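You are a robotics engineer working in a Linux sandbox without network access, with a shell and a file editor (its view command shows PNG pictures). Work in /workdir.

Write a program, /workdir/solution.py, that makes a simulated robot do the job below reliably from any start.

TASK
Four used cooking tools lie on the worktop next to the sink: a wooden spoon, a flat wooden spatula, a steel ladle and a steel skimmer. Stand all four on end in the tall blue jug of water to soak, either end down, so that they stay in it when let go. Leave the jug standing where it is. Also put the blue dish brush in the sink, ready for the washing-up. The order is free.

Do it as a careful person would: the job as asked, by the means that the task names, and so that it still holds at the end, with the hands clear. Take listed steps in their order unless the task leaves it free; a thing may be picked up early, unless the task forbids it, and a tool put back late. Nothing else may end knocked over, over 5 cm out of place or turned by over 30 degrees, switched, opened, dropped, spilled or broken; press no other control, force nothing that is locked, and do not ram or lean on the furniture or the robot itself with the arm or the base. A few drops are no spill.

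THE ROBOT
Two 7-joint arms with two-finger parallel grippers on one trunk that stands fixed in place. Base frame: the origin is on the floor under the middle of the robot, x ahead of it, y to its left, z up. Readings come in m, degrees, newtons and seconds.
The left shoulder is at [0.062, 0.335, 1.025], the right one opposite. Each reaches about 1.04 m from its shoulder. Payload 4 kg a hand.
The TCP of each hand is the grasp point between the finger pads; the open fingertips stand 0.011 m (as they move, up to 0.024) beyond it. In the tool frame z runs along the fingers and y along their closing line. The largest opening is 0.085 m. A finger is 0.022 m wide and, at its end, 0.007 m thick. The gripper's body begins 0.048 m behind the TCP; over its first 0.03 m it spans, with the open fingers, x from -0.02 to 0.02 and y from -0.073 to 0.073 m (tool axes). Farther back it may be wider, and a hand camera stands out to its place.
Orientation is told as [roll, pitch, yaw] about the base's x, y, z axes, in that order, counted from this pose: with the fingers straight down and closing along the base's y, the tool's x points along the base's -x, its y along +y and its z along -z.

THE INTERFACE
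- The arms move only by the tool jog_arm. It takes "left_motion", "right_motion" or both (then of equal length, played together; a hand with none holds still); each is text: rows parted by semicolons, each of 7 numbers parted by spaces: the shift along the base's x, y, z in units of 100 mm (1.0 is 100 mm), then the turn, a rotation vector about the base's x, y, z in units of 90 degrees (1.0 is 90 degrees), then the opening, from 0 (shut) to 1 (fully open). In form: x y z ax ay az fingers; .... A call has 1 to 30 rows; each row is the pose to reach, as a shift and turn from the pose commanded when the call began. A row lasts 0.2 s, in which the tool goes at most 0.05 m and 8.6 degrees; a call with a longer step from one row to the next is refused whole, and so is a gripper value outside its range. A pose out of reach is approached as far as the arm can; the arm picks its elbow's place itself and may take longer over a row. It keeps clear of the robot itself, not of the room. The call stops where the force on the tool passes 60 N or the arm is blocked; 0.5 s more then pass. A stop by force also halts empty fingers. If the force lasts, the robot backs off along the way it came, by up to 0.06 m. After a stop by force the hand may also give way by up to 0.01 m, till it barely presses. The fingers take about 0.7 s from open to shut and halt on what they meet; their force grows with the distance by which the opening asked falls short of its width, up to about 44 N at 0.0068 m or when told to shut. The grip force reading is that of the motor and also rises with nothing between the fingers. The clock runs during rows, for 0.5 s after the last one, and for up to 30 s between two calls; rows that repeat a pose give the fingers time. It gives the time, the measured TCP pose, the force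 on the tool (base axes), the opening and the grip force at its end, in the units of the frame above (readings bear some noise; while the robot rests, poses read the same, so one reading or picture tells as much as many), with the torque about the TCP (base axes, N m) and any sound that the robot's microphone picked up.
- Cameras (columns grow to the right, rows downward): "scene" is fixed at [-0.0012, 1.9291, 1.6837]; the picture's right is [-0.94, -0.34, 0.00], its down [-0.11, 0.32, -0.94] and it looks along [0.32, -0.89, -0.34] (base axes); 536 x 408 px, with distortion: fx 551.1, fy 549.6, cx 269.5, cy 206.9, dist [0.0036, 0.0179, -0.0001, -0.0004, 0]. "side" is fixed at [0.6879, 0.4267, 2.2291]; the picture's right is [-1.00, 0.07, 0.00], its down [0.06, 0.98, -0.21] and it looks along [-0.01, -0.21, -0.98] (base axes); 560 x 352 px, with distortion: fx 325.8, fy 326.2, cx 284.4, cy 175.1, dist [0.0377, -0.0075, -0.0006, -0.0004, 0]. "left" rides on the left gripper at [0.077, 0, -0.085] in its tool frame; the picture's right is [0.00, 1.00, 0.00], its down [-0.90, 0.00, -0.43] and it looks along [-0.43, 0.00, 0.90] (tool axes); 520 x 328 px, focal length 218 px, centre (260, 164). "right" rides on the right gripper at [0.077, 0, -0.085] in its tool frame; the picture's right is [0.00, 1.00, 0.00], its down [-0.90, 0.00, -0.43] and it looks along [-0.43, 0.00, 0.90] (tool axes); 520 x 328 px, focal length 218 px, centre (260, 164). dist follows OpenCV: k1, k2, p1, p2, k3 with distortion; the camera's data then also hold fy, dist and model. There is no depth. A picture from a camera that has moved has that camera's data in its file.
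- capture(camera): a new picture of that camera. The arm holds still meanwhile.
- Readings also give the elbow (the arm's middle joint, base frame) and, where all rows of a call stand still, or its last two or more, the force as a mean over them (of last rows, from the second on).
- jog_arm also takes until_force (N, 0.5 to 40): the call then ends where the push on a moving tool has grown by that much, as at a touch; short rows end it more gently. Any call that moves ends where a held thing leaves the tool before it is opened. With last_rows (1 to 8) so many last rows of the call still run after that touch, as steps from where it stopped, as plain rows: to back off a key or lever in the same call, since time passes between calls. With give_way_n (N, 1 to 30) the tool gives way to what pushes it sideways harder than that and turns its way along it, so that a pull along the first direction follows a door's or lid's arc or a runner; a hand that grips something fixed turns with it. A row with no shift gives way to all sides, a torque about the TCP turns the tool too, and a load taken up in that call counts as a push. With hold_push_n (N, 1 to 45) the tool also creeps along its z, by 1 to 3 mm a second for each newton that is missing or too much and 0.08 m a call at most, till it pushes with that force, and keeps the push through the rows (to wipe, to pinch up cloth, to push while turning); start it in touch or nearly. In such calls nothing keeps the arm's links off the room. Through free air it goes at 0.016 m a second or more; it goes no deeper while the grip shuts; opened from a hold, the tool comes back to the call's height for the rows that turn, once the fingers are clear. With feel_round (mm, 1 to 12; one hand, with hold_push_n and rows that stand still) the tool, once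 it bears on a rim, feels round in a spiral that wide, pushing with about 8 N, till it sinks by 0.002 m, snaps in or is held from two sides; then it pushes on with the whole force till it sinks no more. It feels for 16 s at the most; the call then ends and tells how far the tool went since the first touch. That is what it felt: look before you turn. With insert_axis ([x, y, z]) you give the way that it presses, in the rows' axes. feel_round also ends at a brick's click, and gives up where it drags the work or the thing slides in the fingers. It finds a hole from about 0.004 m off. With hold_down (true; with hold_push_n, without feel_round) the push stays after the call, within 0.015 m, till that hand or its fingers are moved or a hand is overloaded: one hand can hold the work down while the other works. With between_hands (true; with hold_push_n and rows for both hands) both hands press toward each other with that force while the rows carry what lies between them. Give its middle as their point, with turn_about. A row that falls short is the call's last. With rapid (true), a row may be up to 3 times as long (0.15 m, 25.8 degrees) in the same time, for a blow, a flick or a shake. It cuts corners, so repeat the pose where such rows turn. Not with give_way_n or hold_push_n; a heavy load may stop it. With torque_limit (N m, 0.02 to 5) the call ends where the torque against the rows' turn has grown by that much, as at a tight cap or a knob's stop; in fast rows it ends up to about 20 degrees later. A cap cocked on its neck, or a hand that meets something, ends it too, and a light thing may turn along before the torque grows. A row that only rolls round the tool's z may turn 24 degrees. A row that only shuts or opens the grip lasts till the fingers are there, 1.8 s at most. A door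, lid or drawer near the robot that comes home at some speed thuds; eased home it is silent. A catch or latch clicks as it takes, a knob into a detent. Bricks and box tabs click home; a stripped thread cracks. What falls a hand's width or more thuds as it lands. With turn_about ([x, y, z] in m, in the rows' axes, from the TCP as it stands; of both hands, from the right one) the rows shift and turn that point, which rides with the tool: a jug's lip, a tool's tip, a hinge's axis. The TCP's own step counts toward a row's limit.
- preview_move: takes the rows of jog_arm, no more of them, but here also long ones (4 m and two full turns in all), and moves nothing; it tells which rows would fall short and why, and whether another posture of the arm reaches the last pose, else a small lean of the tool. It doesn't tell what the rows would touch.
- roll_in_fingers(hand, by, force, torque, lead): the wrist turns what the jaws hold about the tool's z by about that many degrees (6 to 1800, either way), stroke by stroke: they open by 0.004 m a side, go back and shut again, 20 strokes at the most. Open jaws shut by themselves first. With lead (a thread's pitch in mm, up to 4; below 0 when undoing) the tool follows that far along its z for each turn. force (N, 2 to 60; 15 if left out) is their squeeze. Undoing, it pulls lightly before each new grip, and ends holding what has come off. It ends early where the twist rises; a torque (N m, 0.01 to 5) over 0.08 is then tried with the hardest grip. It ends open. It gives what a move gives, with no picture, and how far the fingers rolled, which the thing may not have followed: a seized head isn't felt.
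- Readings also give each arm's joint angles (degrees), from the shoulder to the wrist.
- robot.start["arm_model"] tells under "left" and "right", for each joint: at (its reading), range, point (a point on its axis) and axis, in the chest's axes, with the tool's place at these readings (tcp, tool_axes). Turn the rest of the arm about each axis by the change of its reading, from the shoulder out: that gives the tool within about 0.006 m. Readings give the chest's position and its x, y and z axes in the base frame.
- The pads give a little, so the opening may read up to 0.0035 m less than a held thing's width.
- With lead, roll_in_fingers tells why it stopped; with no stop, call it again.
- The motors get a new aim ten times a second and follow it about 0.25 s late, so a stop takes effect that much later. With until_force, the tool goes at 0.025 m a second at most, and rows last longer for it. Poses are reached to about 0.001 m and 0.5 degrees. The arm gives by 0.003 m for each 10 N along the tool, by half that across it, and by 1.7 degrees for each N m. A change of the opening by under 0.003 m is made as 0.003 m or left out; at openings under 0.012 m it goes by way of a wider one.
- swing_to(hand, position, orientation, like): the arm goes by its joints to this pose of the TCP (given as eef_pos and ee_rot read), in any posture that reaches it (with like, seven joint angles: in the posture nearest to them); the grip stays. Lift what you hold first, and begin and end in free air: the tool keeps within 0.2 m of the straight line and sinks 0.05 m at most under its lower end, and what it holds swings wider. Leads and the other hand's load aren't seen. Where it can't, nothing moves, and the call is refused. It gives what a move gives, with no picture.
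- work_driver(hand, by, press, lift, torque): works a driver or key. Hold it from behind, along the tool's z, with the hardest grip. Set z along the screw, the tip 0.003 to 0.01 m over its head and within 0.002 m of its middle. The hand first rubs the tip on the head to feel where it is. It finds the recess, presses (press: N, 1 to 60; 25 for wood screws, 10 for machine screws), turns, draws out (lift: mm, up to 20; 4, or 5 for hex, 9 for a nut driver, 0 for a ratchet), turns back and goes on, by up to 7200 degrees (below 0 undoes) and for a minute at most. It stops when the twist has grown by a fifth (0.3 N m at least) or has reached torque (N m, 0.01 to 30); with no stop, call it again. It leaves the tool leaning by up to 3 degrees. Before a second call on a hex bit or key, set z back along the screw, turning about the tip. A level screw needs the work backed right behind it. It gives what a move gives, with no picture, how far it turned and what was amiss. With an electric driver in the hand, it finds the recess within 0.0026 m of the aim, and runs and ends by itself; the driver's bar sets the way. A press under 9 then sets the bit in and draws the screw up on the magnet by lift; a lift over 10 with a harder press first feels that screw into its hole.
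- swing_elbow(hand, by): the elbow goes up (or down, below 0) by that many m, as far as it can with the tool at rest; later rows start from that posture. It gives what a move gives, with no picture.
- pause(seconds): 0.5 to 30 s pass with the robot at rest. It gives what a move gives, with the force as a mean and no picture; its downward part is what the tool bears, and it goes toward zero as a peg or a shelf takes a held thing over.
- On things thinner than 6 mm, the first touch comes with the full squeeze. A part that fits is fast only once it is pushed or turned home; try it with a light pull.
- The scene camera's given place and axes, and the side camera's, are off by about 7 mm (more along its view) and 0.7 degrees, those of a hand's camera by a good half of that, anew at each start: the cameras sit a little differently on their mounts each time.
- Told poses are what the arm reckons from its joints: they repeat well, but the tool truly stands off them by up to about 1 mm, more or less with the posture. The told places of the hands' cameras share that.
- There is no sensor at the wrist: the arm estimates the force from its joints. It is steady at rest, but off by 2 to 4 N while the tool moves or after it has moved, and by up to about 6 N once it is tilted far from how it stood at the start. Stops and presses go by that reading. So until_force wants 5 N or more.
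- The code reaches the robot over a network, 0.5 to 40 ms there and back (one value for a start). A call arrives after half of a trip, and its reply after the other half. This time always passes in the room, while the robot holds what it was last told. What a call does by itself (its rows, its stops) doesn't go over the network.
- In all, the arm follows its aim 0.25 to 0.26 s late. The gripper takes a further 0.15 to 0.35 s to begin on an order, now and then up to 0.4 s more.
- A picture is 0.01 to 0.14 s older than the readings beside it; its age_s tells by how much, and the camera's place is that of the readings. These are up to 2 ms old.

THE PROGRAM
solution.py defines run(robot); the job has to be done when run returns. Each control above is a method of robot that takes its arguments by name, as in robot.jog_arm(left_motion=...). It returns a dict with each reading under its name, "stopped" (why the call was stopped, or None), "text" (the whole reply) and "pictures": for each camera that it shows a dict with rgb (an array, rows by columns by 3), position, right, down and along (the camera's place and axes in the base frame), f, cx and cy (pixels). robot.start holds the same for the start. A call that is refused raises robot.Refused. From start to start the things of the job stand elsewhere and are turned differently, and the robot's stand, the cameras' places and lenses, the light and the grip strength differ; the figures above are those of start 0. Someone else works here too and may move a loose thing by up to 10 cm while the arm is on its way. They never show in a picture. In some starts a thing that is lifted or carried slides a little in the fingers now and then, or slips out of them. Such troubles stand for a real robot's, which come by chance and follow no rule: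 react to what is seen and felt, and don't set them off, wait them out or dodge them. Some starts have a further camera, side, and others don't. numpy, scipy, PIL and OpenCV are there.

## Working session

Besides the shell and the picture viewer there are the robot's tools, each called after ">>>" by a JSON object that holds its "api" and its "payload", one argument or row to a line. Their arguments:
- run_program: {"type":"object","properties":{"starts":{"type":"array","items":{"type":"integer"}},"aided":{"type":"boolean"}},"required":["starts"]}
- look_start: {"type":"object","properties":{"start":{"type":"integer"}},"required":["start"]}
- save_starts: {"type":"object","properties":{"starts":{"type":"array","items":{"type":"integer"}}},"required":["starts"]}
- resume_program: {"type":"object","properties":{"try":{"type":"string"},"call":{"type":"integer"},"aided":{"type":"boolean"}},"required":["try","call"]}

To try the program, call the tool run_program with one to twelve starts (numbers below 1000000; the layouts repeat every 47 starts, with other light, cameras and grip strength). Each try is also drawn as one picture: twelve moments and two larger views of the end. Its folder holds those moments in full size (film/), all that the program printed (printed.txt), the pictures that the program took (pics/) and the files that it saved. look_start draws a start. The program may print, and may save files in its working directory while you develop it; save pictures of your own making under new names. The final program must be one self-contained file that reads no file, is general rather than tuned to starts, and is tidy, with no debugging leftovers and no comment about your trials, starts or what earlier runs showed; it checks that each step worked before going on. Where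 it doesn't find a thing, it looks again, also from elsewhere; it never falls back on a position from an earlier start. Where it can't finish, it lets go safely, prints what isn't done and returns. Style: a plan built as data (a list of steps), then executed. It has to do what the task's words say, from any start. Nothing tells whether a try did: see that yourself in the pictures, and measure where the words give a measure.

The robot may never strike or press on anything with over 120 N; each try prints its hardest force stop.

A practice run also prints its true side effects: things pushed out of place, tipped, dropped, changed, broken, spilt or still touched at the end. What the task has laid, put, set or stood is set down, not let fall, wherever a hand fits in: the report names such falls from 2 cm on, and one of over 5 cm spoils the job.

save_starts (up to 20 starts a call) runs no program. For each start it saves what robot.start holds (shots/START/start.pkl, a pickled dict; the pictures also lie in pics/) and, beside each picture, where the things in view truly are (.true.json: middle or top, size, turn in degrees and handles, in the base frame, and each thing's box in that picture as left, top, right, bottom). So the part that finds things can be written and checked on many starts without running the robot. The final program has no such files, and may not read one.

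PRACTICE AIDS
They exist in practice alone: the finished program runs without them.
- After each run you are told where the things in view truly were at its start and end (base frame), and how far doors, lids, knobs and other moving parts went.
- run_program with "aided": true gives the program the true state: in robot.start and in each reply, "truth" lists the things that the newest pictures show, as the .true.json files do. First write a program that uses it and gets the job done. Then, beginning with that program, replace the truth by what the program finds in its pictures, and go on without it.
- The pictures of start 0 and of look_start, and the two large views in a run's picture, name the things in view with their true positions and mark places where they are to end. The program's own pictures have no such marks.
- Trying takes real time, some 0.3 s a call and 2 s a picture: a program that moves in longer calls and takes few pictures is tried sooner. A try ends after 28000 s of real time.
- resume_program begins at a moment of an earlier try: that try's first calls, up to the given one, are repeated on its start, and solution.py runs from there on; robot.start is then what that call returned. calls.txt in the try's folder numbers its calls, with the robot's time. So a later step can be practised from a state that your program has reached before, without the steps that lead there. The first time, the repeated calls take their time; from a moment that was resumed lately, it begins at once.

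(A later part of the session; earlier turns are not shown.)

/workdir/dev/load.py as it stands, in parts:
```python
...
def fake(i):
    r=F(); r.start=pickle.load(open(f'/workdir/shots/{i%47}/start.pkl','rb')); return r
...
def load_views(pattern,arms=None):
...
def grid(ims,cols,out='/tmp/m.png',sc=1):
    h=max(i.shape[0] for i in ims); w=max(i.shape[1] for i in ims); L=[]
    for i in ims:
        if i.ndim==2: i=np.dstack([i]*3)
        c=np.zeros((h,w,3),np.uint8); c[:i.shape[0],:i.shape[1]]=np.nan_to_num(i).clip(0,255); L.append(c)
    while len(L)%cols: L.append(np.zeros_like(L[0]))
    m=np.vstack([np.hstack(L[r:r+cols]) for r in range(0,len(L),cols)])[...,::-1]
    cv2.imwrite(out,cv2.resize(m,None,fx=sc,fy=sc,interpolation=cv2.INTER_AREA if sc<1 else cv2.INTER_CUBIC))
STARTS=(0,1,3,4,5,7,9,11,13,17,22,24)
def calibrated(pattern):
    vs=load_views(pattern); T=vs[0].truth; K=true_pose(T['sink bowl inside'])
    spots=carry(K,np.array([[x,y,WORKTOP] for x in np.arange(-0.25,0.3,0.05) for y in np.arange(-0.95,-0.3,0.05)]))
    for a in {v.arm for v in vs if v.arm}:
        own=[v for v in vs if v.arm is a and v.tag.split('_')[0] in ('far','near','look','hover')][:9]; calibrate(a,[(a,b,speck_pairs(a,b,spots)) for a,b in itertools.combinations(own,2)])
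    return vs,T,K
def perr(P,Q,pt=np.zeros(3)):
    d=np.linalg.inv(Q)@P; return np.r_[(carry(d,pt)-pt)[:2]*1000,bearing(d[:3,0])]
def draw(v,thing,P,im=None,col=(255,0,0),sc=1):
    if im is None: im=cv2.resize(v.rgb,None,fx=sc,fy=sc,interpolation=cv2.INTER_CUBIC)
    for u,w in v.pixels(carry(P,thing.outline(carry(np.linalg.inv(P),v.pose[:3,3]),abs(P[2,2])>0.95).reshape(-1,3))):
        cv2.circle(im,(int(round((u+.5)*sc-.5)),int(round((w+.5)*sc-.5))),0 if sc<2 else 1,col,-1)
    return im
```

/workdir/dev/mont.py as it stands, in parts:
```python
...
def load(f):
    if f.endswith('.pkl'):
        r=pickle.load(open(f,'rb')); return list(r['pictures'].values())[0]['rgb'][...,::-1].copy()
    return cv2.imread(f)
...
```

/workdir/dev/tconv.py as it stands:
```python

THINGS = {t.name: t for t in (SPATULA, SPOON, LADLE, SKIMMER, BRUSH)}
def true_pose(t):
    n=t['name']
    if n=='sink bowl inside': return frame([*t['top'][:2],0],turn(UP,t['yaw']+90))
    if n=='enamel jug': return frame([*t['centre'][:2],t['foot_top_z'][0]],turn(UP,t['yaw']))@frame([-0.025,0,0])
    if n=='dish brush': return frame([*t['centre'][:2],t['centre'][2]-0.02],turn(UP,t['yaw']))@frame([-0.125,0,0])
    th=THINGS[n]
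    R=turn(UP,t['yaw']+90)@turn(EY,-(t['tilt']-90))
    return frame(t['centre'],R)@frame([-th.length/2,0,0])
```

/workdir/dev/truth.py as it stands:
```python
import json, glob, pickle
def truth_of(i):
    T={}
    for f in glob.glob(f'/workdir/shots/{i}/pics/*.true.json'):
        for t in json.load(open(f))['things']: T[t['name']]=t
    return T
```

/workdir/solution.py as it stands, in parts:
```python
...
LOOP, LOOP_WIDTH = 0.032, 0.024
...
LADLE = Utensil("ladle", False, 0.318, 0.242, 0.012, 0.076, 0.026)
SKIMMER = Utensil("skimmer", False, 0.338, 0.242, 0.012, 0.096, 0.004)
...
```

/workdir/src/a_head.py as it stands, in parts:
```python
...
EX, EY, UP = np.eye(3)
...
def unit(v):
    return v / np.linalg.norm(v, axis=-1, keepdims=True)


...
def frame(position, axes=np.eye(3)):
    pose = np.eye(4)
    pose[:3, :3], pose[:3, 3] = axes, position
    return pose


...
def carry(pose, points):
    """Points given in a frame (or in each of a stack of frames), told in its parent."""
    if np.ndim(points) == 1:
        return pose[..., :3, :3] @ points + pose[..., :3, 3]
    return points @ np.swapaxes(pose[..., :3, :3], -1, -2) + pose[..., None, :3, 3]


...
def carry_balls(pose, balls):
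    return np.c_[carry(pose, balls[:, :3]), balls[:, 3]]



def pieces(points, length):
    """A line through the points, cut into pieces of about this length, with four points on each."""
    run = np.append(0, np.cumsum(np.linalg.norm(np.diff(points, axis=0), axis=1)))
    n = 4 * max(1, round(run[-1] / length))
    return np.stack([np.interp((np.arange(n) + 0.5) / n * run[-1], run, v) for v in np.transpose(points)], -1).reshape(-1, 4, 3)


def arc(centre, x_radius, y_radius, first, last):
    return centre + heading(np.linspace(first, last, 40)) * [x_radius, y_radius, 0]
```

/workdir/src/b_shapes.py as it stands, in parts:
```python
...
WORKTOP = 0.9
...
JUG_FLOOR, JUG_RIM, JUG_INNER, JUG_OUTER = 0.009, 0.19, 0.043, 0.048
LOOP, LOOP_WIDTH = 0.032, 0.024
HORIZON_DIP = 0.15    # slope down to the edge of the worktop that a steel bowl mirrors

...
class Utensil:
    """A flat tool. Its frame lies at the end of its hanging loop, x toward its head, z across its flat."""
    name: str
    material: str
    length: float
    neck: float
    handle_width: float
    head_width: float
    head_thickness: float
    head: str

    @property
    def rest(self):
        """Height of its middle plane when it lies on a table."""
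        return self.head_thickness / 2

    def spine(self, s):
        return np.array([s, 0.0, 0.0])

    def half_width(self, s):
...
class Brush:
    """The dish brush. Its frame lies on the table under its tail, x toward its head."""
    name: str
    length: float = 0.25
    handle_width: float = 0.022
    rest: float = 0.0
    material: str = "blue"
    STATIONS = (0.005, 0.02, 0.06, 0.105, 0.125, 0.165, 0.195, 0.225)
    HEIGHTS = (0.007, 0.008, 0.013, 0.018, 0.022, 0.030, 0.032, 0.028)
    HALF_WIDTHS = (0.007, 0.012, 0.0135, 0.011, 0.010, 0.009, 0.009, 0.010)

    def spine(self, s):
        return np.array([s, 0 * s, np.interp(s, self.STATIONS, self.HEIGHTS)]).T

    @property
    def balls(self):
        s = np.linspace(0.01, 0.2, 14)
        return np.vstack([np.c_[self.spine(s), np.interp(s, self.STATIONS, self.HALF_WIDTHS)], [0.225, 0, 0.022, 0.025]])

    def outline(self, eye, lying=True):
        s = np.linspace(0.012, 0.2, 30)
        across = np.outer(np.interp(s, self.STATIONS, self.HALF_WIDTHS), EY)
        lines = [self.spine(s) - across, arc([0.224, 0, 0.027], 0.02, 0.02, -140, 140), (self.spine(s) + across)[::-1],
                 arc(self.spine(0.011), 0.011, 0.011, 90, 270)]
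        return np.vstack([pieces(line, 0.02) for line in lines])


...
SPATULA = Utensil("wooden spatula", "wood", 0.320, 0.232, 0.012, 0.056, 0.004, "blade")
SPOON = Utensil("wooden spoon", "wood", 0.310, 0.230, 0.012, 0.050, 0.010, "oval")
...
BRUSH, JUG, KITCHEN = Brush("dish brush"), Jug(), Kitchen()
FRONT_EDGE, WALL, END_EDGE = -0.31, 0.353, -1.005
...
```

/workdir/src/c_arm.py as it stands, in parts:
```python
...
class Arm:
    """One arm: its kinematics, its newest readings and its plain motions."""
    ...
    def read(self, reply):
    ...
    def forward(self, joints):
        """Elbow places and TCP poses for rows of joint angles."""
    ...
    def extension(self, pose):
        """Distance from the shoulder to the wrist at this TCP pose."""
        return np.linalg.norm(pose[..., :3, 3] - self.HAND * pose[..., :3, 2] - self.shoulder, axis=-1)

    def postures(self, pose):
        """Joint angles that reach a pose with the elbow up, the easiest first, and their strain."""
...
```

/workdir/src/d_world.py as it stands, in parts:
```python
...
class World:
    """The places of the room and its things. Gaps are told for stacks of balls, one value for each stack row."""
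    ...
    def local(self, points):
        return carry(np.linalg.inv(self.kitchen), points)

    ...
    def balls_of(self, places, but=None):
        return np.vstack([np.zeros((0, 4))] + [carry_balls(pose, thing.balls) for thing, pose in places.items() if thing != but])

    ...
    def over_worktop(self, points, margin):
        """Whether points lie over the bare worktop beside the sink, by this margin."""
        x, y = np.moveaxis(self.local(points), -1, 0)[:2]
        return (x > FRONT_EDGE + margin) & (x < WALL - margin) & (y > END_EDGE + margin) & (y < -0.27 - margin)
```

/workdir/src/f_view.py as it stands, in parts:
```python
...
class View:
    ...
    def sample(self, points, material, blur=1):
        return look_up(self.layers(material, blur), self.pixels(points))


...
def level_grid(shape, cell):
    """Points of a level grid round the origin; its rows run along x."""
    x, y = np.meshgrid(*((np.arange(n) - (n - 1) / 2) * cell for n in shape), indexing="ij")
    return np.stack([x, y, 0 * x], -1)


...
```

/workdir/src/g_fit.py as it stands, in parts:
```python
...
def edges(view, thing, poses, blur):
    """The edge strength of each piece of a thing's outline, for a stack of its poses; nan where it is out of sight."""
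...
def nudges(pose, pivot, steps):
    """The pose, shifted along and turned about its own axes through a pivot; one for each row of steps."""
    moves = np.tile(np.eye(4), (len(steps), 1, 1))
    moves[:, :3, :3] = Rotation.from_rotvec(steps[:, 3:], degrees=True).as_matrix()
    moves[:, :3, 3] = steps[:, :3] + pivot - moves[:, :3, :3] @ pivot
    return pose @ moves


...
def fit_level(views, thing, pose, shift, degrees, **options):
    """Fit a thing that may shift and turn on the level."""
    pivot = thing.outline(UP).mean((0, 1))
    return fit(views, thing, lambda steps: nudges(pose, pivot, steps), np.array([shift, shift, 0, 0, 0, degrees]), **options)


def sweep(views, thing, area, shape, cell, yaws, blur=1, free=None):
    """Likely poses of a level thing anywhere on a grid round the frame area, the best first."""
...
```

View /tmp/m.png

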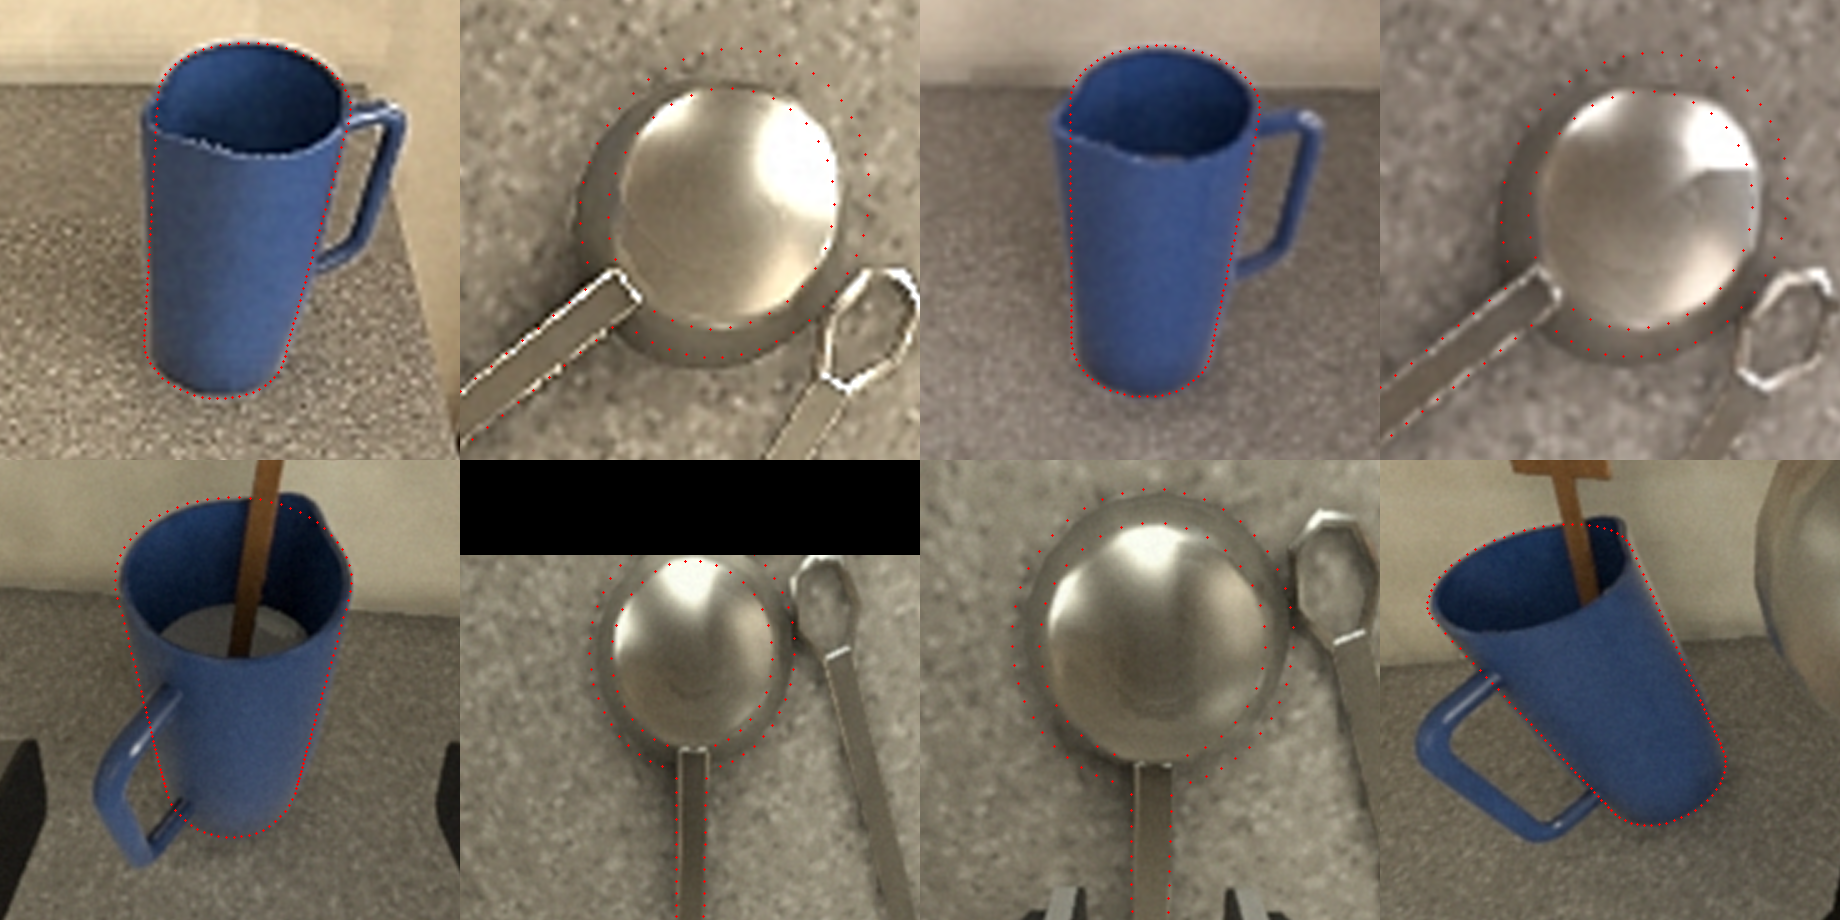

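```bash
cd /workdir; cat > /tmp/t2.py <<'E'
exec(open('/workdir/dev/load.py').read())
np.set_printoptions(precision=1)
D=[calibrated(f'runs/010_start{st}/cap_*') for st in STARTS]
C=[calibrated(f'runs/{r}/cap_*') for r in ('009_start2','009_start9','005_start1')]
V=dict(sil=1,end=0,ribs='free',dip=0.25)
def outline(self, eye, lying=True):
        w, h, start, end = self.handle_width / 2, self.head_width / 2, self.neck, self.length
        lines = [[[LOOP, -w, 0], [start, -w, 0]], [[start, w, 0], [LOOP, w, 0]], arc(LOOP / 2 * EX, LOOP / 2, LOOP_WIDTH / 2, 40, 320)]
        if self.head == "ribbed":
            if V['ribs']=='free': lines += [[[s, -0.01, 0], [s, 0.01, 0]] for s in np.arange(start + 0.02, end - 0.015, 0.005)]
            if V['ribs']=='few': lines += [[[s, -0.01, 0], [s, 0.01, 0]] for s in np.arange(start + 0.03, end - 0.03, 0.005)]
        for k in range(V['end']): lines += [[[V['s'],-w,0],[V['s'],w,0]],[[LOOP,w,0],[LOOP,-w,0]]]
        centre, radii = (start + end) / 2 * EX, np.array([(end - start) / 2, h, self.rest])
        if self.head != "mirror" or V['sil']:
            sight = (eye - centre) / radii
            across = unit(np.cross(sight, EX))
            ring = arc(0, 1, 1, -166, 166)[:, :2] @ [np.cross(across, unit(sight)), across]
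            lines.append(centre + radii * (sight / (sight @ sight) + ring * np.sqrt(1 - 1 / (sight @ sight))))
        if self.head == "mirror" and lying:
            horizon = (arc(0, 1, 1, -166, 166) - V['dip'] * UP) * [1, np.sign(eye[2]), np.sign(eye[2])]
            lines.append(centre + radii * unit(unit(eye - centre) + unit(horizon)))
        return np.vstack([pieces(line, 0.02) for line in lines])
Utensil.outline=outline
def test(th):
    R=[]
    for vs,T,K in D:
        near=[v for v in vs if v.tag=='near']; Q=true_pose(T[th.name]); P,val=fit_level(near,th,Q@frame([0.003,0.003,0]),0.005,1.5); R.append([*perr(P,Q,0.22*EX),100*val])
    R2=[]
    for vs,T,K in C:
        for v in [v for v in vs if v.tag in('look_'+th.name,'hover_'+th.name)][:2]:
            Q=true_pose(v.truth[th.name]); P,val=fit_level([v],th,Q@frame([0.003,0.003,0]),0.005,1.5); R2.append(perr(P,Q,0.22*EX)[0])
    print(th.name,V,np.mean(R,0),np.std(R,0),np.abs(R).max(0),np.array(R2))
for sil,end,dip in ((1,0,.25),(0,0,.15),(0,0,.25),(0,0,.35),(0,1,.25),(0,2,.25),(1,2,.25)):
    V.update(sil=sil,end=end,dip=dip,s=0.2485); test(LADLE)
for ribs,end in (('none',0),('few',0),('free',0),('few',1),('few',2),('none',2)):
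    V.update(ribs=ribs,end=end,s=0.2495); test(SKIMMER)
E
time python3 /tmp/t2.py
```

```text
ladle {'sil': 1, 'end': 0, 'ribs': 'free', 'dip': 0.25, 's': 0.2485} [ 1.1 -0.6 -0.5 19.4] [1.1 1.2 0.3 2.4] [ 3.2  3.3  1.  23.6] [ 1.1 -0.5  0.2 -0.6  0.4 -1.3]
ladle {'sil': 0, 'end': 0, 'ribs': 'free', 'dip': 0.15, 's': 0.2485} [ 2.1 -0.4 -0.3 23.2] [1.2 1.2 0.4 3.4] [ 4.3  3.1  1.  29.3] [ 0.8 -0.6  0.6 -0.2 -0.3 -1.8]
ladle {'sil': 0, 'end': 0, 'ribs': 'free', 'dip': 0.25, 's': 0.2485} [ 1.3 -0.4 -0.4 23.1] [1.1 1.3 0.4 3.2] [ 3.4  3.2  1.1 29. ] [-0.5 -0.5  0.2 -0.5  0.5 -1. ]
ladle {'sil': 0, 'end': 0, 'ribs': 'free', 'dip': 0.35, 's': 0.2485} [ 1.  -0.  -0.2 22.3] [0.9 1.4 0.3 2.9] [ 3.1  3.2  0.7 27.3] [ 2.8 -5.2 -0.5  1.7  1.9  0.8]
ladle {'sil': 0, 'end': 1, 'ribs': 'free', 'dip': 0.25, 's': 0.2485} [ 1.1 -0.2 -0.4 23.2] [1.2 1.3 0.3 3.1] [ 3.7  3.2  0.8 28.9] [ 0.8 -0.5  0.2 -0.6  0.3 -1.1]
ladle {'sil': 0, 'end': 2, 'ribs': 'free', 'dip': 0.25, 's': 0.2485} [ 0.8 -0.3 -0.4 23.5] [1.3 1.3 0.3 3.1] [ 3.8  3.2  0.9 29.1] [ 0.7 -0.5  0.2 -0.6 -0.4 -1.1]
ladle {'sil': 1, 'end': 2, 'ribs': 'free', 'dip': 0.25, 's': 0.2485} [ 0.7 -0.5 -0.5 19.9] [1.  1.3 0.3 2.5] [ 2.5  3.3  1.  24.2] [ 0.8 -0.5  0.2 -0.5 -0.4 -1. ]
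skimmer {'sil': 1, 'end': 0, 'ribs': 'none', 'dip': 0.25, 's': 0.2495} [-1.1  0.8  0.2 16.8] [1.6 1.7 0.5 2.6] [ 4.2  4.1  1.1 20.5] [-2.7 -2.6 -0.4 -0.8]
skimmer {'sil': 1, 'end': 0, 'ribs': 'few', 'dip': 0.25, 's': 0.2495} [-1.8  1.1  0.4 18.5] [1.9 1.4 0.5 2.2] [ 5.7  4.   1.  21.3] [-3.  -2.6 -0.6 -0.8]
skimmer {'sil': 1, 'end': 0, 'ribs': 'free', 'dip': 0.25, 's': 0.2495} [-2.   1.2  0.4 19.4] [2.3 1.4 0.4 2.2] [ 5.   4.   1.1 22.4] [-1.5 -2.5  0.5 -0.8]
skimmer {'sil': 1, 'end': 1, 'ribs': 'few', 'dip': 0.25, 's': 0.2495} [-0.5  0.6 -0.  19.7] [0.7 1.4 0.4 2.3] [ 2.2  4.   1.  23.9] [-3.  -2.6 -0.5 -0.8]
skimmer {'sil': 1, 'end': 2, 'ribs': 'few', 'dip': 0.25, 's': 0.2495} [-0.5  0.4 -0.1 20.5] [0.6 1.4 0.4 2.3] [ 1.6  3.9  1.  24.7] [-3.  -2.6 -0.5 -0.8]
skimmer {'sil': 1, 'end': 2, 'ribs': 'none', 'dip': 0.25, 's': 0.2495} [-0.4  0.6  0.  19.2] [0.7 1.5 0.4 2.2] [ 2.   4.1  1.  22.7] [-2.9 -2.7 -0.4 -0.8]
real	0m51.454s
user	0m50.083s
sys	0m1.113s
```

```bash
cd /workdir; python3 - <<'E'
s=open('/workdir/src/b_shapes.py').read()
s=s.replace("HORIZON_DIP = 0.15 ","HORIZON_DIP = 0.25 ")
s=s.replace('''        if self.head == "ribbed":
            lines += [[[s, -0.01, 0], [s, 0.01, 0]] for s in np.arange(start + 0.02, end - 0.015, 0.005)]
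''','''        if self.head == "ribbed":
            lines += [[[s, -0.01, 0], [s, 0.01, 0]] for s in np.arange(start + 0.03, end - 0.03, 0.005)]
        if self.material == "grey":
            lines += [[[start + 0.007, -w, 0], [start + 0.007, w, 0]], [[LOOP, w, 0], [LOOP, -w, 0]]] * 2
''')
open('/workdir/src/b_shapes.py','w').write(s)
E
cat >> src/g_fit.py <<'E'


# ---------------------------------------------------------------- finding the things

def clearness(views, thing, pose, share=0.5):
    """The mean edge strength of an outline in the view that shows it best, among those that take in this share of it."""
    strengths = [edges(view, thing, pose[None], 1)[0] for view in views]
    return max([np.nanmean(s) for s in strengths if np.isfinite(s).mean() >= share], default=0.0)


def best_fit(views, thing, guesses, shift, degrees, **options):
    return max((fit_level(views, thing, guess, shift, degrees, **options) for guess in guesses), key=lambda result: result[1])[0]


def find_kitchen(views):
    guesses = sweep(views, KITCHEN, frame([0.7, 0, 0]), (250, 360), 0.008, np.arange(-75, 76, 1.5), blur=3)
    pose = best_fit(views, KITCHEN, guesses[:5], 0.015, 1.5, blurs=(4, 3, 2, 2, 1, 1))
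    robot = np.linalg.inv(pose)[:3, 3]
    return pose if clearness(views, KITCHEN, pose, 0.3) > 0.3 and robot[0] < FRONT_EDGE - 0.2 else None


def find_lying(views, thing, world):
    """The pose of a thing that lies anywhere on the worktop, or None."""
    others = world.balls_of(world.lying, thing)

    def free(grid):
        near_others = np.ones(grid.shape[:2], np.uint8)
        for x, y, _, r in carry_balls(np.linalg.inv(area), others) / 0.002:
            cv2.circle(near_others, (round(y + grid.shape[1] / 2), round(x + grid.shape[0] / 2)), round(r + 2), 0, -1)
        return near_others * world.over_worktop(grid, 0.008) if thing.material == "grey" else world.over_worktop(grid, -0.02)

    area = world.kitchen @ frame([0, -0.63, WORKTOP + thing.rest])
    guesses = sweep(views, thing, area, (380, 440), 0.002, np.arange(0, 360, 3), free=free)
    pose = best_fit(views, thing, guesses[:5], 0.005, 1.5)
    return pose if clearness(views, thing, pose) > thing.plain else None


def likeness_at(views, material, points):
    """The mean likeness to a material of each row of points, less one half; what is out of sight counts as 0."""
    return sum(np.nan_to_num(view.sample(points, material)[..., 2] - 0.5).mean(-1) for view in views) / len(views)


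def find_jug(views, world):
    spots = carry(world.kitchen, level_grid((66, 76), 0.01).reshape(-1, 3) + [0.02, -0.63, WORKTOP])
    body = np.vstack([arc(z * UP, 0.035, 0.035, 0, 351)[::5] for z in (0.02, 0.07, 0.12, 0.18)])
    guess = frame(spots[likeness_at(views, "blue", spots[:, None] + body).argmax()])
    pose = best_fit(views, JUG, [guess], 0.015, 0, blurs=(5, 4, 3, 2, 1, 1, 1))
    if clearness(views, JUG, pose, 0.6) < 0.4:
        return None
    turned = nudges(pose, 0 * UP, np.outer(np.arange(0, 360, 4), np.eye(6)[5]))
    handles = carry(turned, pieces(JUG.HANDLE, 0.03).reshape(-1, 3))
    votes = np.zeros(len(turned))
    for view in views:
        sight = unit((handles - view.pose[:3, 3])[..., :2])
        offset = (pose[:3, 3] - view.pose[:3, 3])[:2]
        beside = np.abs(sight @ [-offset[1], offset[0]]) > JUG_OUTER + 0.008
        votes += (np.nan_to_num(view.sample(handles, "blue")[..., 2] - 0.4) * beside).sum(1)
    return turned[votes.argmax()]


def find_sponge(views, world):
    """Balls that fill the sponge, which has a green top."""
    spots = carry(world.kitchen, level_grid((44, 50), 0.015).reshape(-1, 3) + [0.02, -0.63, WORKTOP + 0.032])
    green = spots[likeness_at(views, "green", spots[:, None]) > 0.2 / len(views)]
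    return np.c_[green - 0.012 * UP, np.full(len(green), 0.02)]
E
python3 - <<'E'
s=open('/workdir/src/b_shapes.py').read()
s=s.replace('''    head: str
''','''    head: str
    plain: float = 0.0
''').replace('''    material: str = "blue"
''','''    material: str = "blue"
    plain: float = 0.0
''')
open('/workdir/src/b_shapes.py','w').write(s)
E
cat > /tmp/t2.py <<'E'
exec(open('/workdir/dev/load.py').read())
np.set_printoptions(precision=1)
for st in map(int,sys.argv[1:]):
    raw=load_views(f'runs/010_start{st}/cap_*'); vs,T,K=calibrated(f'runs/010_start{st}/cap_*'); near=[v for v in vs if v.tag=='near']; t0=time.time()
    P=find_kitchen(raw[:2]); s='K %s %.2f %.1fs'%(None if P is None else perr(P,K),0 if P is None else clearness(raw[:2],KITCHEN,P,0.3),time.time()-t0)
    w=World(); w.kitchen=K if P is None else P; Q=true_pose(T['enamel jug'])
    for V in (raw[:2],vs[:5]):
        P=find_jug(V,w); s+=' jug %s %.2f'%(None if P is None else perr(P,Q),0 if P is None else clearness(V,JUG,P,0.6))
    sp=find_sponge(vs[:5],w); s+=' sponge %d %s'%(len(sp),(np.ptp(w.local(sp[:,:3])[:,:2],axis=0)*100) if len(sp) else '')
    t0=time.time()
    for th in (BRUSH,SPATULA,SPOON,LADLE,SKIMMER):
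        Q=true_pose(T[th.name]); P=find_lying(near,th,w); w.lying[th]=P
        s+=' | %s %s %.2f'%(th.name[-5:],perr(P,Q,0.2*EX),clearness(near,th,P))
    print(st,s,'%.0fs'%(time.time()-t0),flush=True)
E
(python3 /tmp/t2.py 0 1 3 4 5 7 & python3 /tmp/t2.py 9 11 13 17 22 24; wait)
```

```text
0 K [7.1 5.8 0.1] 0.60 1.3s jug [-0.1  2.7  5. ] 0.63 jug [-1.   0.5  9. ] 0.59 sponge 30 [9. 6.] | brush [-2.5 -4.  -0. ] 0.66 | atula [ 1.1  2.9 -0. ] 0.71 | spoon [-57.4 111.6  -0.2] 0.73 | ladle [-0.4 -3.2 -0.1] 0.51 | immer [-0.3  3.9  0.2] 0.53 8s
9 K [-0.9 -7.5 -0.1] 0.68 1.3s jug None 0.00 jug None 0.00 sponge 23 [7.5 4.5] | brush [-1.6 -2.5 -0. ] 0.65 | atula [-0.1  1.1 -0.3] 0.62 | spoon [-57.  110.   -0.4] 0.68 | ladle [ 2.2 -1.2 -0.9] 0.49 | immer [-0.2  0.9 -0.4] 0.42 8s
11 K [-6.9 -1.3  0.4] 0.58 1.2s jug [ -1.1   2.1 -41. ] 0.52 jug [ -2.5   3.  -41. ] 0.53 sponge 24 [7.5 4.5] | brush [-1.  -1.9  0.3] 0.64 | atula [-0.3  1.1 -0.1] 0.63 | spoon [-0.9  0.8  0.4] 0.58 | ladle [-20.4  -0.    0.5] 0.46 | immer [-0.9  1.  -0.3] 0.51 8s
1 K [-2.1 -3.  -0.5] 0.51 1.3s jug [-6.9 12.6 95. ] 0.43 jug [ -0.   -2.9 103. ] 0.52 sponge 24 [7.5 4.5] | brush [-1.4 -0.8 -0.4] 0.60 | atula [-0.7 -0.1  0. ] 0.63 | spoon [-56.7 108.3  -0.3] 0.60 | ladle [-0.1 -0.6 -0.2] 0.47 | immer [ 0.1 -0.6 -0.4] 0.48 8s
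13 K [-0.6 -3.8  0.3] 0.61 1.2s jug [ 7.6  7.2 -2. ] 0.64 jug [ 2.4  1.9 -2. ] 0.64 sponge 24 [7.5 4.5] | brush [-1.5  1.5  0.6] 0.71 | atula [ 1.3 -1.3 -0.3] 0.76 | spoon [ 1.8 -1.8  0.1] 0.66 | ladle [ 0.9  0.5 -0.9] 0.56 | immer [-0.  -0.9 -0.2] 0.52 7s
3 K [-2.2 -7.   0.3] 0.60 1.2s jug [-0.2 -1.6  3. ] 0.52 jug [-0.5  0.8 -1. ] 0.64 sponge 23 [7.5 4.5] | brush [-1.  -2.  -0.7] 0.67 | atula [ 1.3  1.7 -0.2] 0.71 | spoon [1.8 1.3 0.2] 0.64 | ladle [ 0.7  0.6 -0.3] 0.54 | immer [-0.4  1.7 -0.4] 0.52 8s
17 K [ 4.8 -0.1 -0.2] 0.59 1.2s jug [ 7.4 -3.7 10. ] 0.56 jug [ 0.8 -0.5 10. ] 0.50 sponge 15 [7.5 4.5] | brush [-1.  -2.3 -0.4] 0.69 | atula [ 0.3  1.5 -0.1] 0.64 | spoon [0.4 1.4 0.2] 0.59 | ladle [ 0.6 -1.2 -0.5] 0.51 | immer [ 0.3  1.7 -0.3] 0.42 8s
4 K [2.8 6.1 0.8] 0.46 1.2s jug [-4.4 -5.5 16. ] 0.52 jug [ 1.1  3.4 -4. ] 0.66 sponge 22 [7.5 6. ] | brush [ 0.3 -4.2 -0.8] 0.71 | atula [ 1.2 -1.7 -0.1] 0.72 | spoon [ 0.2 -1.6  0.2] 0.63 | ladle [-0.7  2.5 -0.5] 0.51 | immer [-0.1 -1.2  0.9] 0.52 7s
22 K [ 2.4 -9.1 -0.6] 0.52 1.2s jug [-7.5  4.5  2. ] 0.50 jug [-3.3  0.2  6. ] 0.65 sponge 19 [7.5 4.5] | brush [-1.5 -1.6 -0. ] 0.68 | atula [ 0.2  0.4 -0.4] 0.70 | spoon [-57.3 109.   -0.5] 0.66 | ladle [ 2.6  0.3 -0.7] 0.48 | immer [-0.5 -0.   0.1] 0.50 8s
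5 K None 0.00 1.1s jug [-2.3 -5.9  4. ] 0.59 jug [-2.1 -1.2  4. ] 0.59 sponge 24 [7.5 4.5] | brush [-1.6 -1.   0.3] 0.67 | atula [ 0.2  1.3 -0.2] 0.67 | spoon [0.7 0.7 0.2] 0.62 | ladle [ 3.4 -0.1 -0.7] 0.53 | immer [-1.5  0.6 -0.1] 0.51 7s
24 K [-0.4  3.6  0.2] 0.68 1.2s jug [-1.6  0.9 -1. ] 0.57 jug [ 1.1  1.8 -1. ] 0.56 sponge 24 [7.5 4.5] | brush [ 0.8 -0.8 -1. ] 0.67 | atula [-1.6  1.1 -0. ] 0.68 | spoon [-58.7 109.8  -0.1] 0.68 | ladle [ 0.5  0.9 -0.6] 0.58 | immer [-1.5 -0.   0.2] 0.50 8s
7 K [13.5  3.6 -0.6] 0.58 1.2s jug [-4.4  6.8 -2. ] 0.60 jug [ 0.7  1.8 -2. ] 0.53 sponge 26 [9.  4.5] | brush [-1.5 -3.2 -1.1] 0.67 | atula [ 1.2 -0.4 -0.2] 0.67 | spoon [0.5 0.  0. ] 0.64 | ladle [ 0.7 -0.9 -0.3] 0.51 | immer [ 0.5 -1.3 -0.1] 0.50 8s
```

```bash
cd /workdir; cat > /tmp/t.py <<'E'
exec(open('/workdir/dev/load.py').read())
ims=[]
raw=load_views('runs/010_start5/cap_*'); K=true_pose(raw[0].truth['sink bowl inside'])
gs=sweep(raw[:2], KITCHEN, frame([0.7, 0, 0]), (250, 360), 0.008, np.arange(-75, 76, 1.5), blur=3)
for g in gs[:5]:
    P,v=fit_level(raw[:2],KITCHEN,g,0.015,1.5,blurs=(4,3,2,2,1,1)); print(perr(g,K),perr(P,K),v,clearness(raw[:2],KITCHEN,P,0.3),clearness(raw[:2],KITCHEN,P,0.2))
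ims+=[draw(v,KITCHEN,K) for v in raw[:2]]
vs,T,K=calibrated('runs/010_start1/cap_*')
ims+=[draw(v,KITCHEN,K) for v in vs[:2]]
grid(ims,2,sc=1.3)
E
time python3 /tmp/t.py
```

```text
[11.314  9.899 -0.   ] [10.089  8.636 -0.372] 0.080823004 0.5657396 0.5657396
[ -418.607 -1732.412    10.5  ] [ -419.741 -1721.781     9.941] 0.051910765 0.3729343 0.3729343
[ -333.754 -1681.5       3.   ] [ -334.681 -1679.927     3.321] 0.06551479 0.304341 0.304341
[ -197.99  -1760.696    19.5  ] [ -192.427 -1779.447    18.771] 0.09692291 0.4839569 0.4839569
[ -514.774 -1941.715    30.   ] [ -510.106 -1953.976    30.686] 0.045698203 0.2832864 0.2832864
real	0m2.257s
user	0m2.356s
sys	0m0.189s
```

View /tmp/m.png

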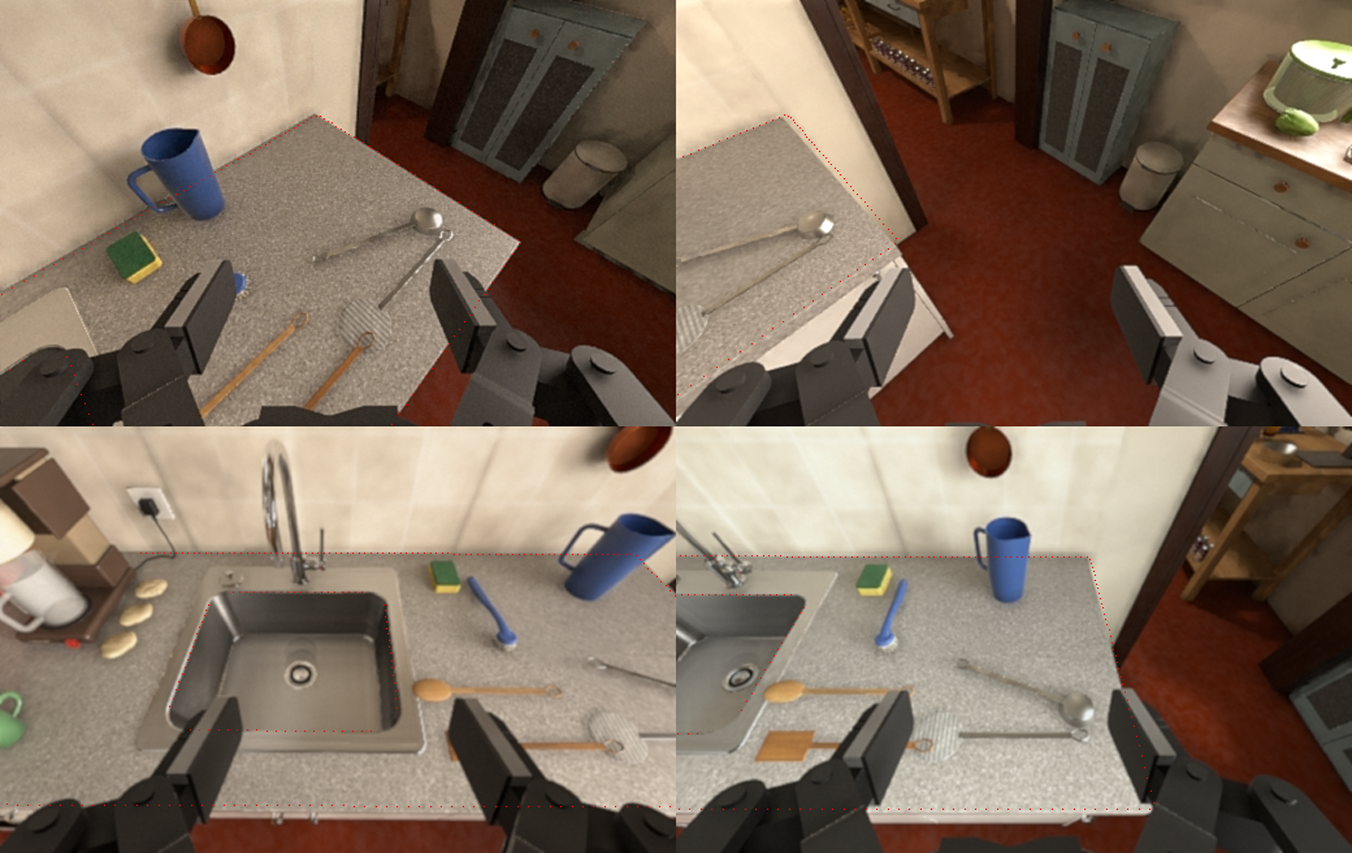

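```bash
cd /workdir; cat runs/010_start17/calls.txt; cat > /tmp/t.py <<'E'
exec(open('/workdir/dev/load.py').read())
np.set_printoptions(precision=0)
for st in (17,0,5):
  for f in sorted(glob.glob(f'runs/010_start{st}/cap_*')):
    r=pickle.load(open(f,'rb')); cam=list(r['pictures'])[0]
    if cam!='scene':
        a=Arm(fake(st),cam); print(st,r['tag'],cam,r['poses'][cam][0][:3,3]*100,a.joints,a.postures(r['poses'][cam][0])[0][:2].tolist().__repr__()[:0],a.postures(r['poses'][cam][0])[0][0],a.extension(r['poses'][cam][0]).round(2))
E
python3 /tmp/t.py
```

```text
1 1.4 s swing_to
2 2.5 s swing_to
3 6.6 s swing_to
4 10.7 s swing_to
5 10.7 s capture
6 17.1 s jog_arm
7 25.2 s swing_to
8 25.2 s capture
9 29.2 s swing_to
10 29.2 s capture
11 32.8 s swing_to
12 32.8 s capture
13 36.1 s swing_to
14 36.2 s capture
15 36.2 s capture
17 far left [ 44.  33. 133.] [-109.  -20.  -78.   90.  -20.   94. -150.]  [  0. -28.  -0. 103.   0.  43.  -0.] 0.46
17 far right [ 44. -33. 133.] [ 175.   -8.  138.   56. -174. -117.  -34.]  [ -1. -28.   0. 103.  -1.  42.   1.] 0.46
17 near right [ 63. -35. 112.] [ 175.   -8.  138.   56. -174. -117.  -34.]  [  5.  31.  -0.  54.  14.  89. -64.] 0.66
17 near right [ 68. -22. 117.] [ 175.   -8.  138.   56. -174. -117.  -34.]  [ 12.  27.  -0.  54.   4.  74. -13.] 0.66
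17 near right [ 65.  -7. 112.] [ 175.   -8.  138.   56. -174. -117.  -34.]  [ 20.  40.  -0.  37. -10.  91.  39.] 0.7
0 far left [ 44.  33. 133.] [ 25.   2.  -1.  61.   0. 117. 153.]  [ -0. -28.  -0. 103.  -0.  43.   1.] 0.46
0 far right [ 44. -33. 133.] [105. -28.  70.  93.  26.  97. 146.]  [ -1. -28.   0. 103.  -1.  43.   1.] 0.46
0 near right [ 63. -10. 112.] [105. -28.  70.  93.  26.  97. 146.]  [ 29.  47.  -0.  24.  16. 109. -84.] 0.72
0 near right [ 65.  -0. 115.] [105. -28.  70.  93.  26.  97. 146.]  [ 34.  27.  -0.  62.  12.  59. -39.] 0.63
0 near right [ 62.  16. 111.] [105. -28.  70.  93.  26.  97. 146.]  [39. 48. -0. 27. -6. 81. 21.] 0.72
5 far left [ 44.  33. 133.] [  -3.   -0.   20.   63.    0.  117. -157.]  [  0. -28.  -0. 104.   0.  42.  -1.] 0.46
5 far right [ 44. -33. 133.] [117. -42.  60.  93.  37. 107. 128.]  [ -0. -28.   0. 103.  -0.  43.   0.] 0.46
5 near left [ 66.  23. 112.] [  -3.   -0.   20.   63.    0.  117. -157.]  [ 9. 31.  0. 54. -2. 80.  6.] 0.66
5 near left [ 63.  40. 118.] [  -3.   -0.   20.   63.    0.  117. -157.]  [ -2.  30.   0.  44.  10.  95. -41.] 0.68
5 near left [ 47.  45. 112.] [  -3.   -0.   20.   63.    0.  117. -157.]  [  -5.   16.    0.   77.   15.   90. -100.] 0.58
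```

```bash
cd /workdir; cat > /tmp/t.py <<'E'
exec(open('/workdir/dev/load.py').read())
np.set_printoptions(precision=0)
for i in range(30): r=fake(i); print(i,np.array(r.start['left_joint angles']),np.array(r.start['right_joint angles']))
np.set_printoptions(precision=3)
def dev(a,q0,q1):
    P=a.forward(np.linspace(q0,q1,25))[1]; p=P[:,:3,3]; L=np.linspace(p[0],p[-1],200)
    print('stray',np.linalg.norm(p[:,None]-L,axis=-1).min(1).max(),'sync',np.linalg.norm(p-np.linspace(p[0],p[-1],25),axis=1).max(),'sink',min(p[0,2],p[-1,2])-p[:,2].min(),p[0],p[12],p[-1])
a=Arm(fake(17),'right'); dev(a,a.joints,np.array([ 87.6903,-17.8977,69.0641,79.8839,-87.009,-37.4362,-17.1375]))
a=Arm(fake(9),'right'); g=np.array([ -8.3386,-7.8569,60.979,123.1172,23.1896,-4.2011,-14.7732])
for q in ([-64.,48.,12.9,43.2,-9.5,89.6,9.],[-13.7,31.2,-1.1,73.9,0.6,74.8,57.5]): dev(a,np.array(q),g)
E
python3 /tmp/t.py
```

```text
0 [ 25.   2.  -1.  61.   0. 117. 153.] [105. -28.  70.  93.  26.  97. 146.]
1 [-106.  -15.  -83.   90.  -15.   92. -157.] [ 22.   1.  -4.  61.   0. 118. 154.]
2 [118. -43.  59.  93.  38. 108. 127.] [ 26.   4.  -2.  59.   0. 117. 152.]
3 [-110.  -22.  -76.   90.  -21.   95. -148.] [ 60.  -4.  33.  66.   3. 118. 154.]
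4 [ 29.   6.  -2.  56.   0. 117. 149.] [ 81.  -8.  74.  93.   7.  89. 173.]
5 [  -3.   -0.   20.   63.    0.  117. -157.] [117. -42.  60.  93.  37. 107. 128.]
6 [118. -43.  59.  93.  38. 108. 127.] [ 26.   1.   0.  62.  -0. 117. 154.]
7 [  -1.    0.   21.   62.    0.  118. -158.] [  80.   21.  111.   93.  -20.   95. -149.]
8 [  29.   20.   46.   72.  -14.   94. -166.] [ 28.   4.  -1.  59.   0. 118. 151.]
9 [-106.  -15.  -83.   90.  -15.   92. -157.] [-161.    7. -155.   68.    3.  118. -172.]
10 [-106.  -15.  -83.   90.  -15.   92. -157.] [ 28.   6.  -2.  57.   0. 117. 150.]
11 [-109.  -20.  -78.   90.  -20.   94. -150.] [  -5.    0.   17.   62.   -0.  118. -157.]
12 [-108.  -19.  -79.   90.  -19.   94. -151.] [104. -28.  70.  93.  26.  97. 146.]
13 [-108.  -19.  -79.   90.  -18.   94. -152.] [ 30.   6.  -1.  56.   0. 117. 149.]
14 [ 25.   5.  -5.  58.   0. 118. 150.] [ 81.  -7.  74.  93.   7.  89. 173.]
15 [-110.  -22.  -77.   90.  -21.   95. -148.] [ 25.   5.  -5.  58.   0. 117. 150.]
16 [103. -26.  71.  93.  24.  95. 149.] [ 84.  -4.  54.  65.   4. 118. 151.]
17 [-109.  -20.  -78.   90.  -20.   94. -150.] [ 175.   -8.  138.   56. -174. -117.  -34.]
18 [-76.  14. -91.  90.  14.  90. 165.] [ 175.   -8.  138.   56. -174. -118.  -34.]
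19 [-109.  -20.  -78.   90.  -20.   94. -150.] [ 24.   5.  -6.  58.   1. 117. 150.]
20 [ -67.   30. -106.   90.   29.   98.  144.] [ 28.   5.  -2.  57.   0. 117. 150.]
21 [-108.  -19.  -79.   90.  -18.   94. -152.] [-108.  -18.  -80.   90.  -18.   93. -153.]
22 [ -60.   40. -114.   90.   37.  105.  131.] [ 28.   6.  -3.  57.   0. 117. 150.]
23 [-110.  -22.  -77.   90.  -21.   95. -148.] [-108.  -18.  -80.   90.  -18.   93. -153.]
24 [-107.  -14.  -84.   90.  -14.   92. -158.] [ 28.   3.   0.  60.   0. 118. 152.]
25 [108. -33.  67.  93.  30. 100. 141.] [ 76.  -4.  46.  65.   3. 118. 152.]
26 [-108.  -18.  -80.   90.  -18.   93. -152.] [ 29.   6.  -2.  56.   0. 118. 149.]
27 [104. -27.  70.  93.  26.  96. 148.] [ 81.  -7.  74.  93.   7.  89. 173.]
28 [-109.  -20.  -78.   90.  -20.   94. -150.] [ 175.   -8.  138.   56. -174. -118.  -34.]
29 [ -69.   27. -103.   90.   26.   96.  148.] [ 81.  -7.  74.  93.   7.  89. 173.]
stray 0.13364154668562184 sync 0.14409627705862968 sink 0.009912141278600961 [ 0.342 -0.156  1.28 ] [ 0.599 -0.372  1.327] [ 0.642 -0.485  1.539]
stray 0.07238436272051821 sync 0.08121102257406317 sink 0.0 [ 0.292 -0.912  0.992] [ 0.261 -0.922  1.134] [ 0.252 -0.83   1.16 ]
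stray 0.09481252103405709 sync 0.09805606054055194 sink 0.0 [ 0.569 -0.446  0.994] [ 0.469 -0.714  1.094] [ 0.252 -0.83   1.16 ]
```

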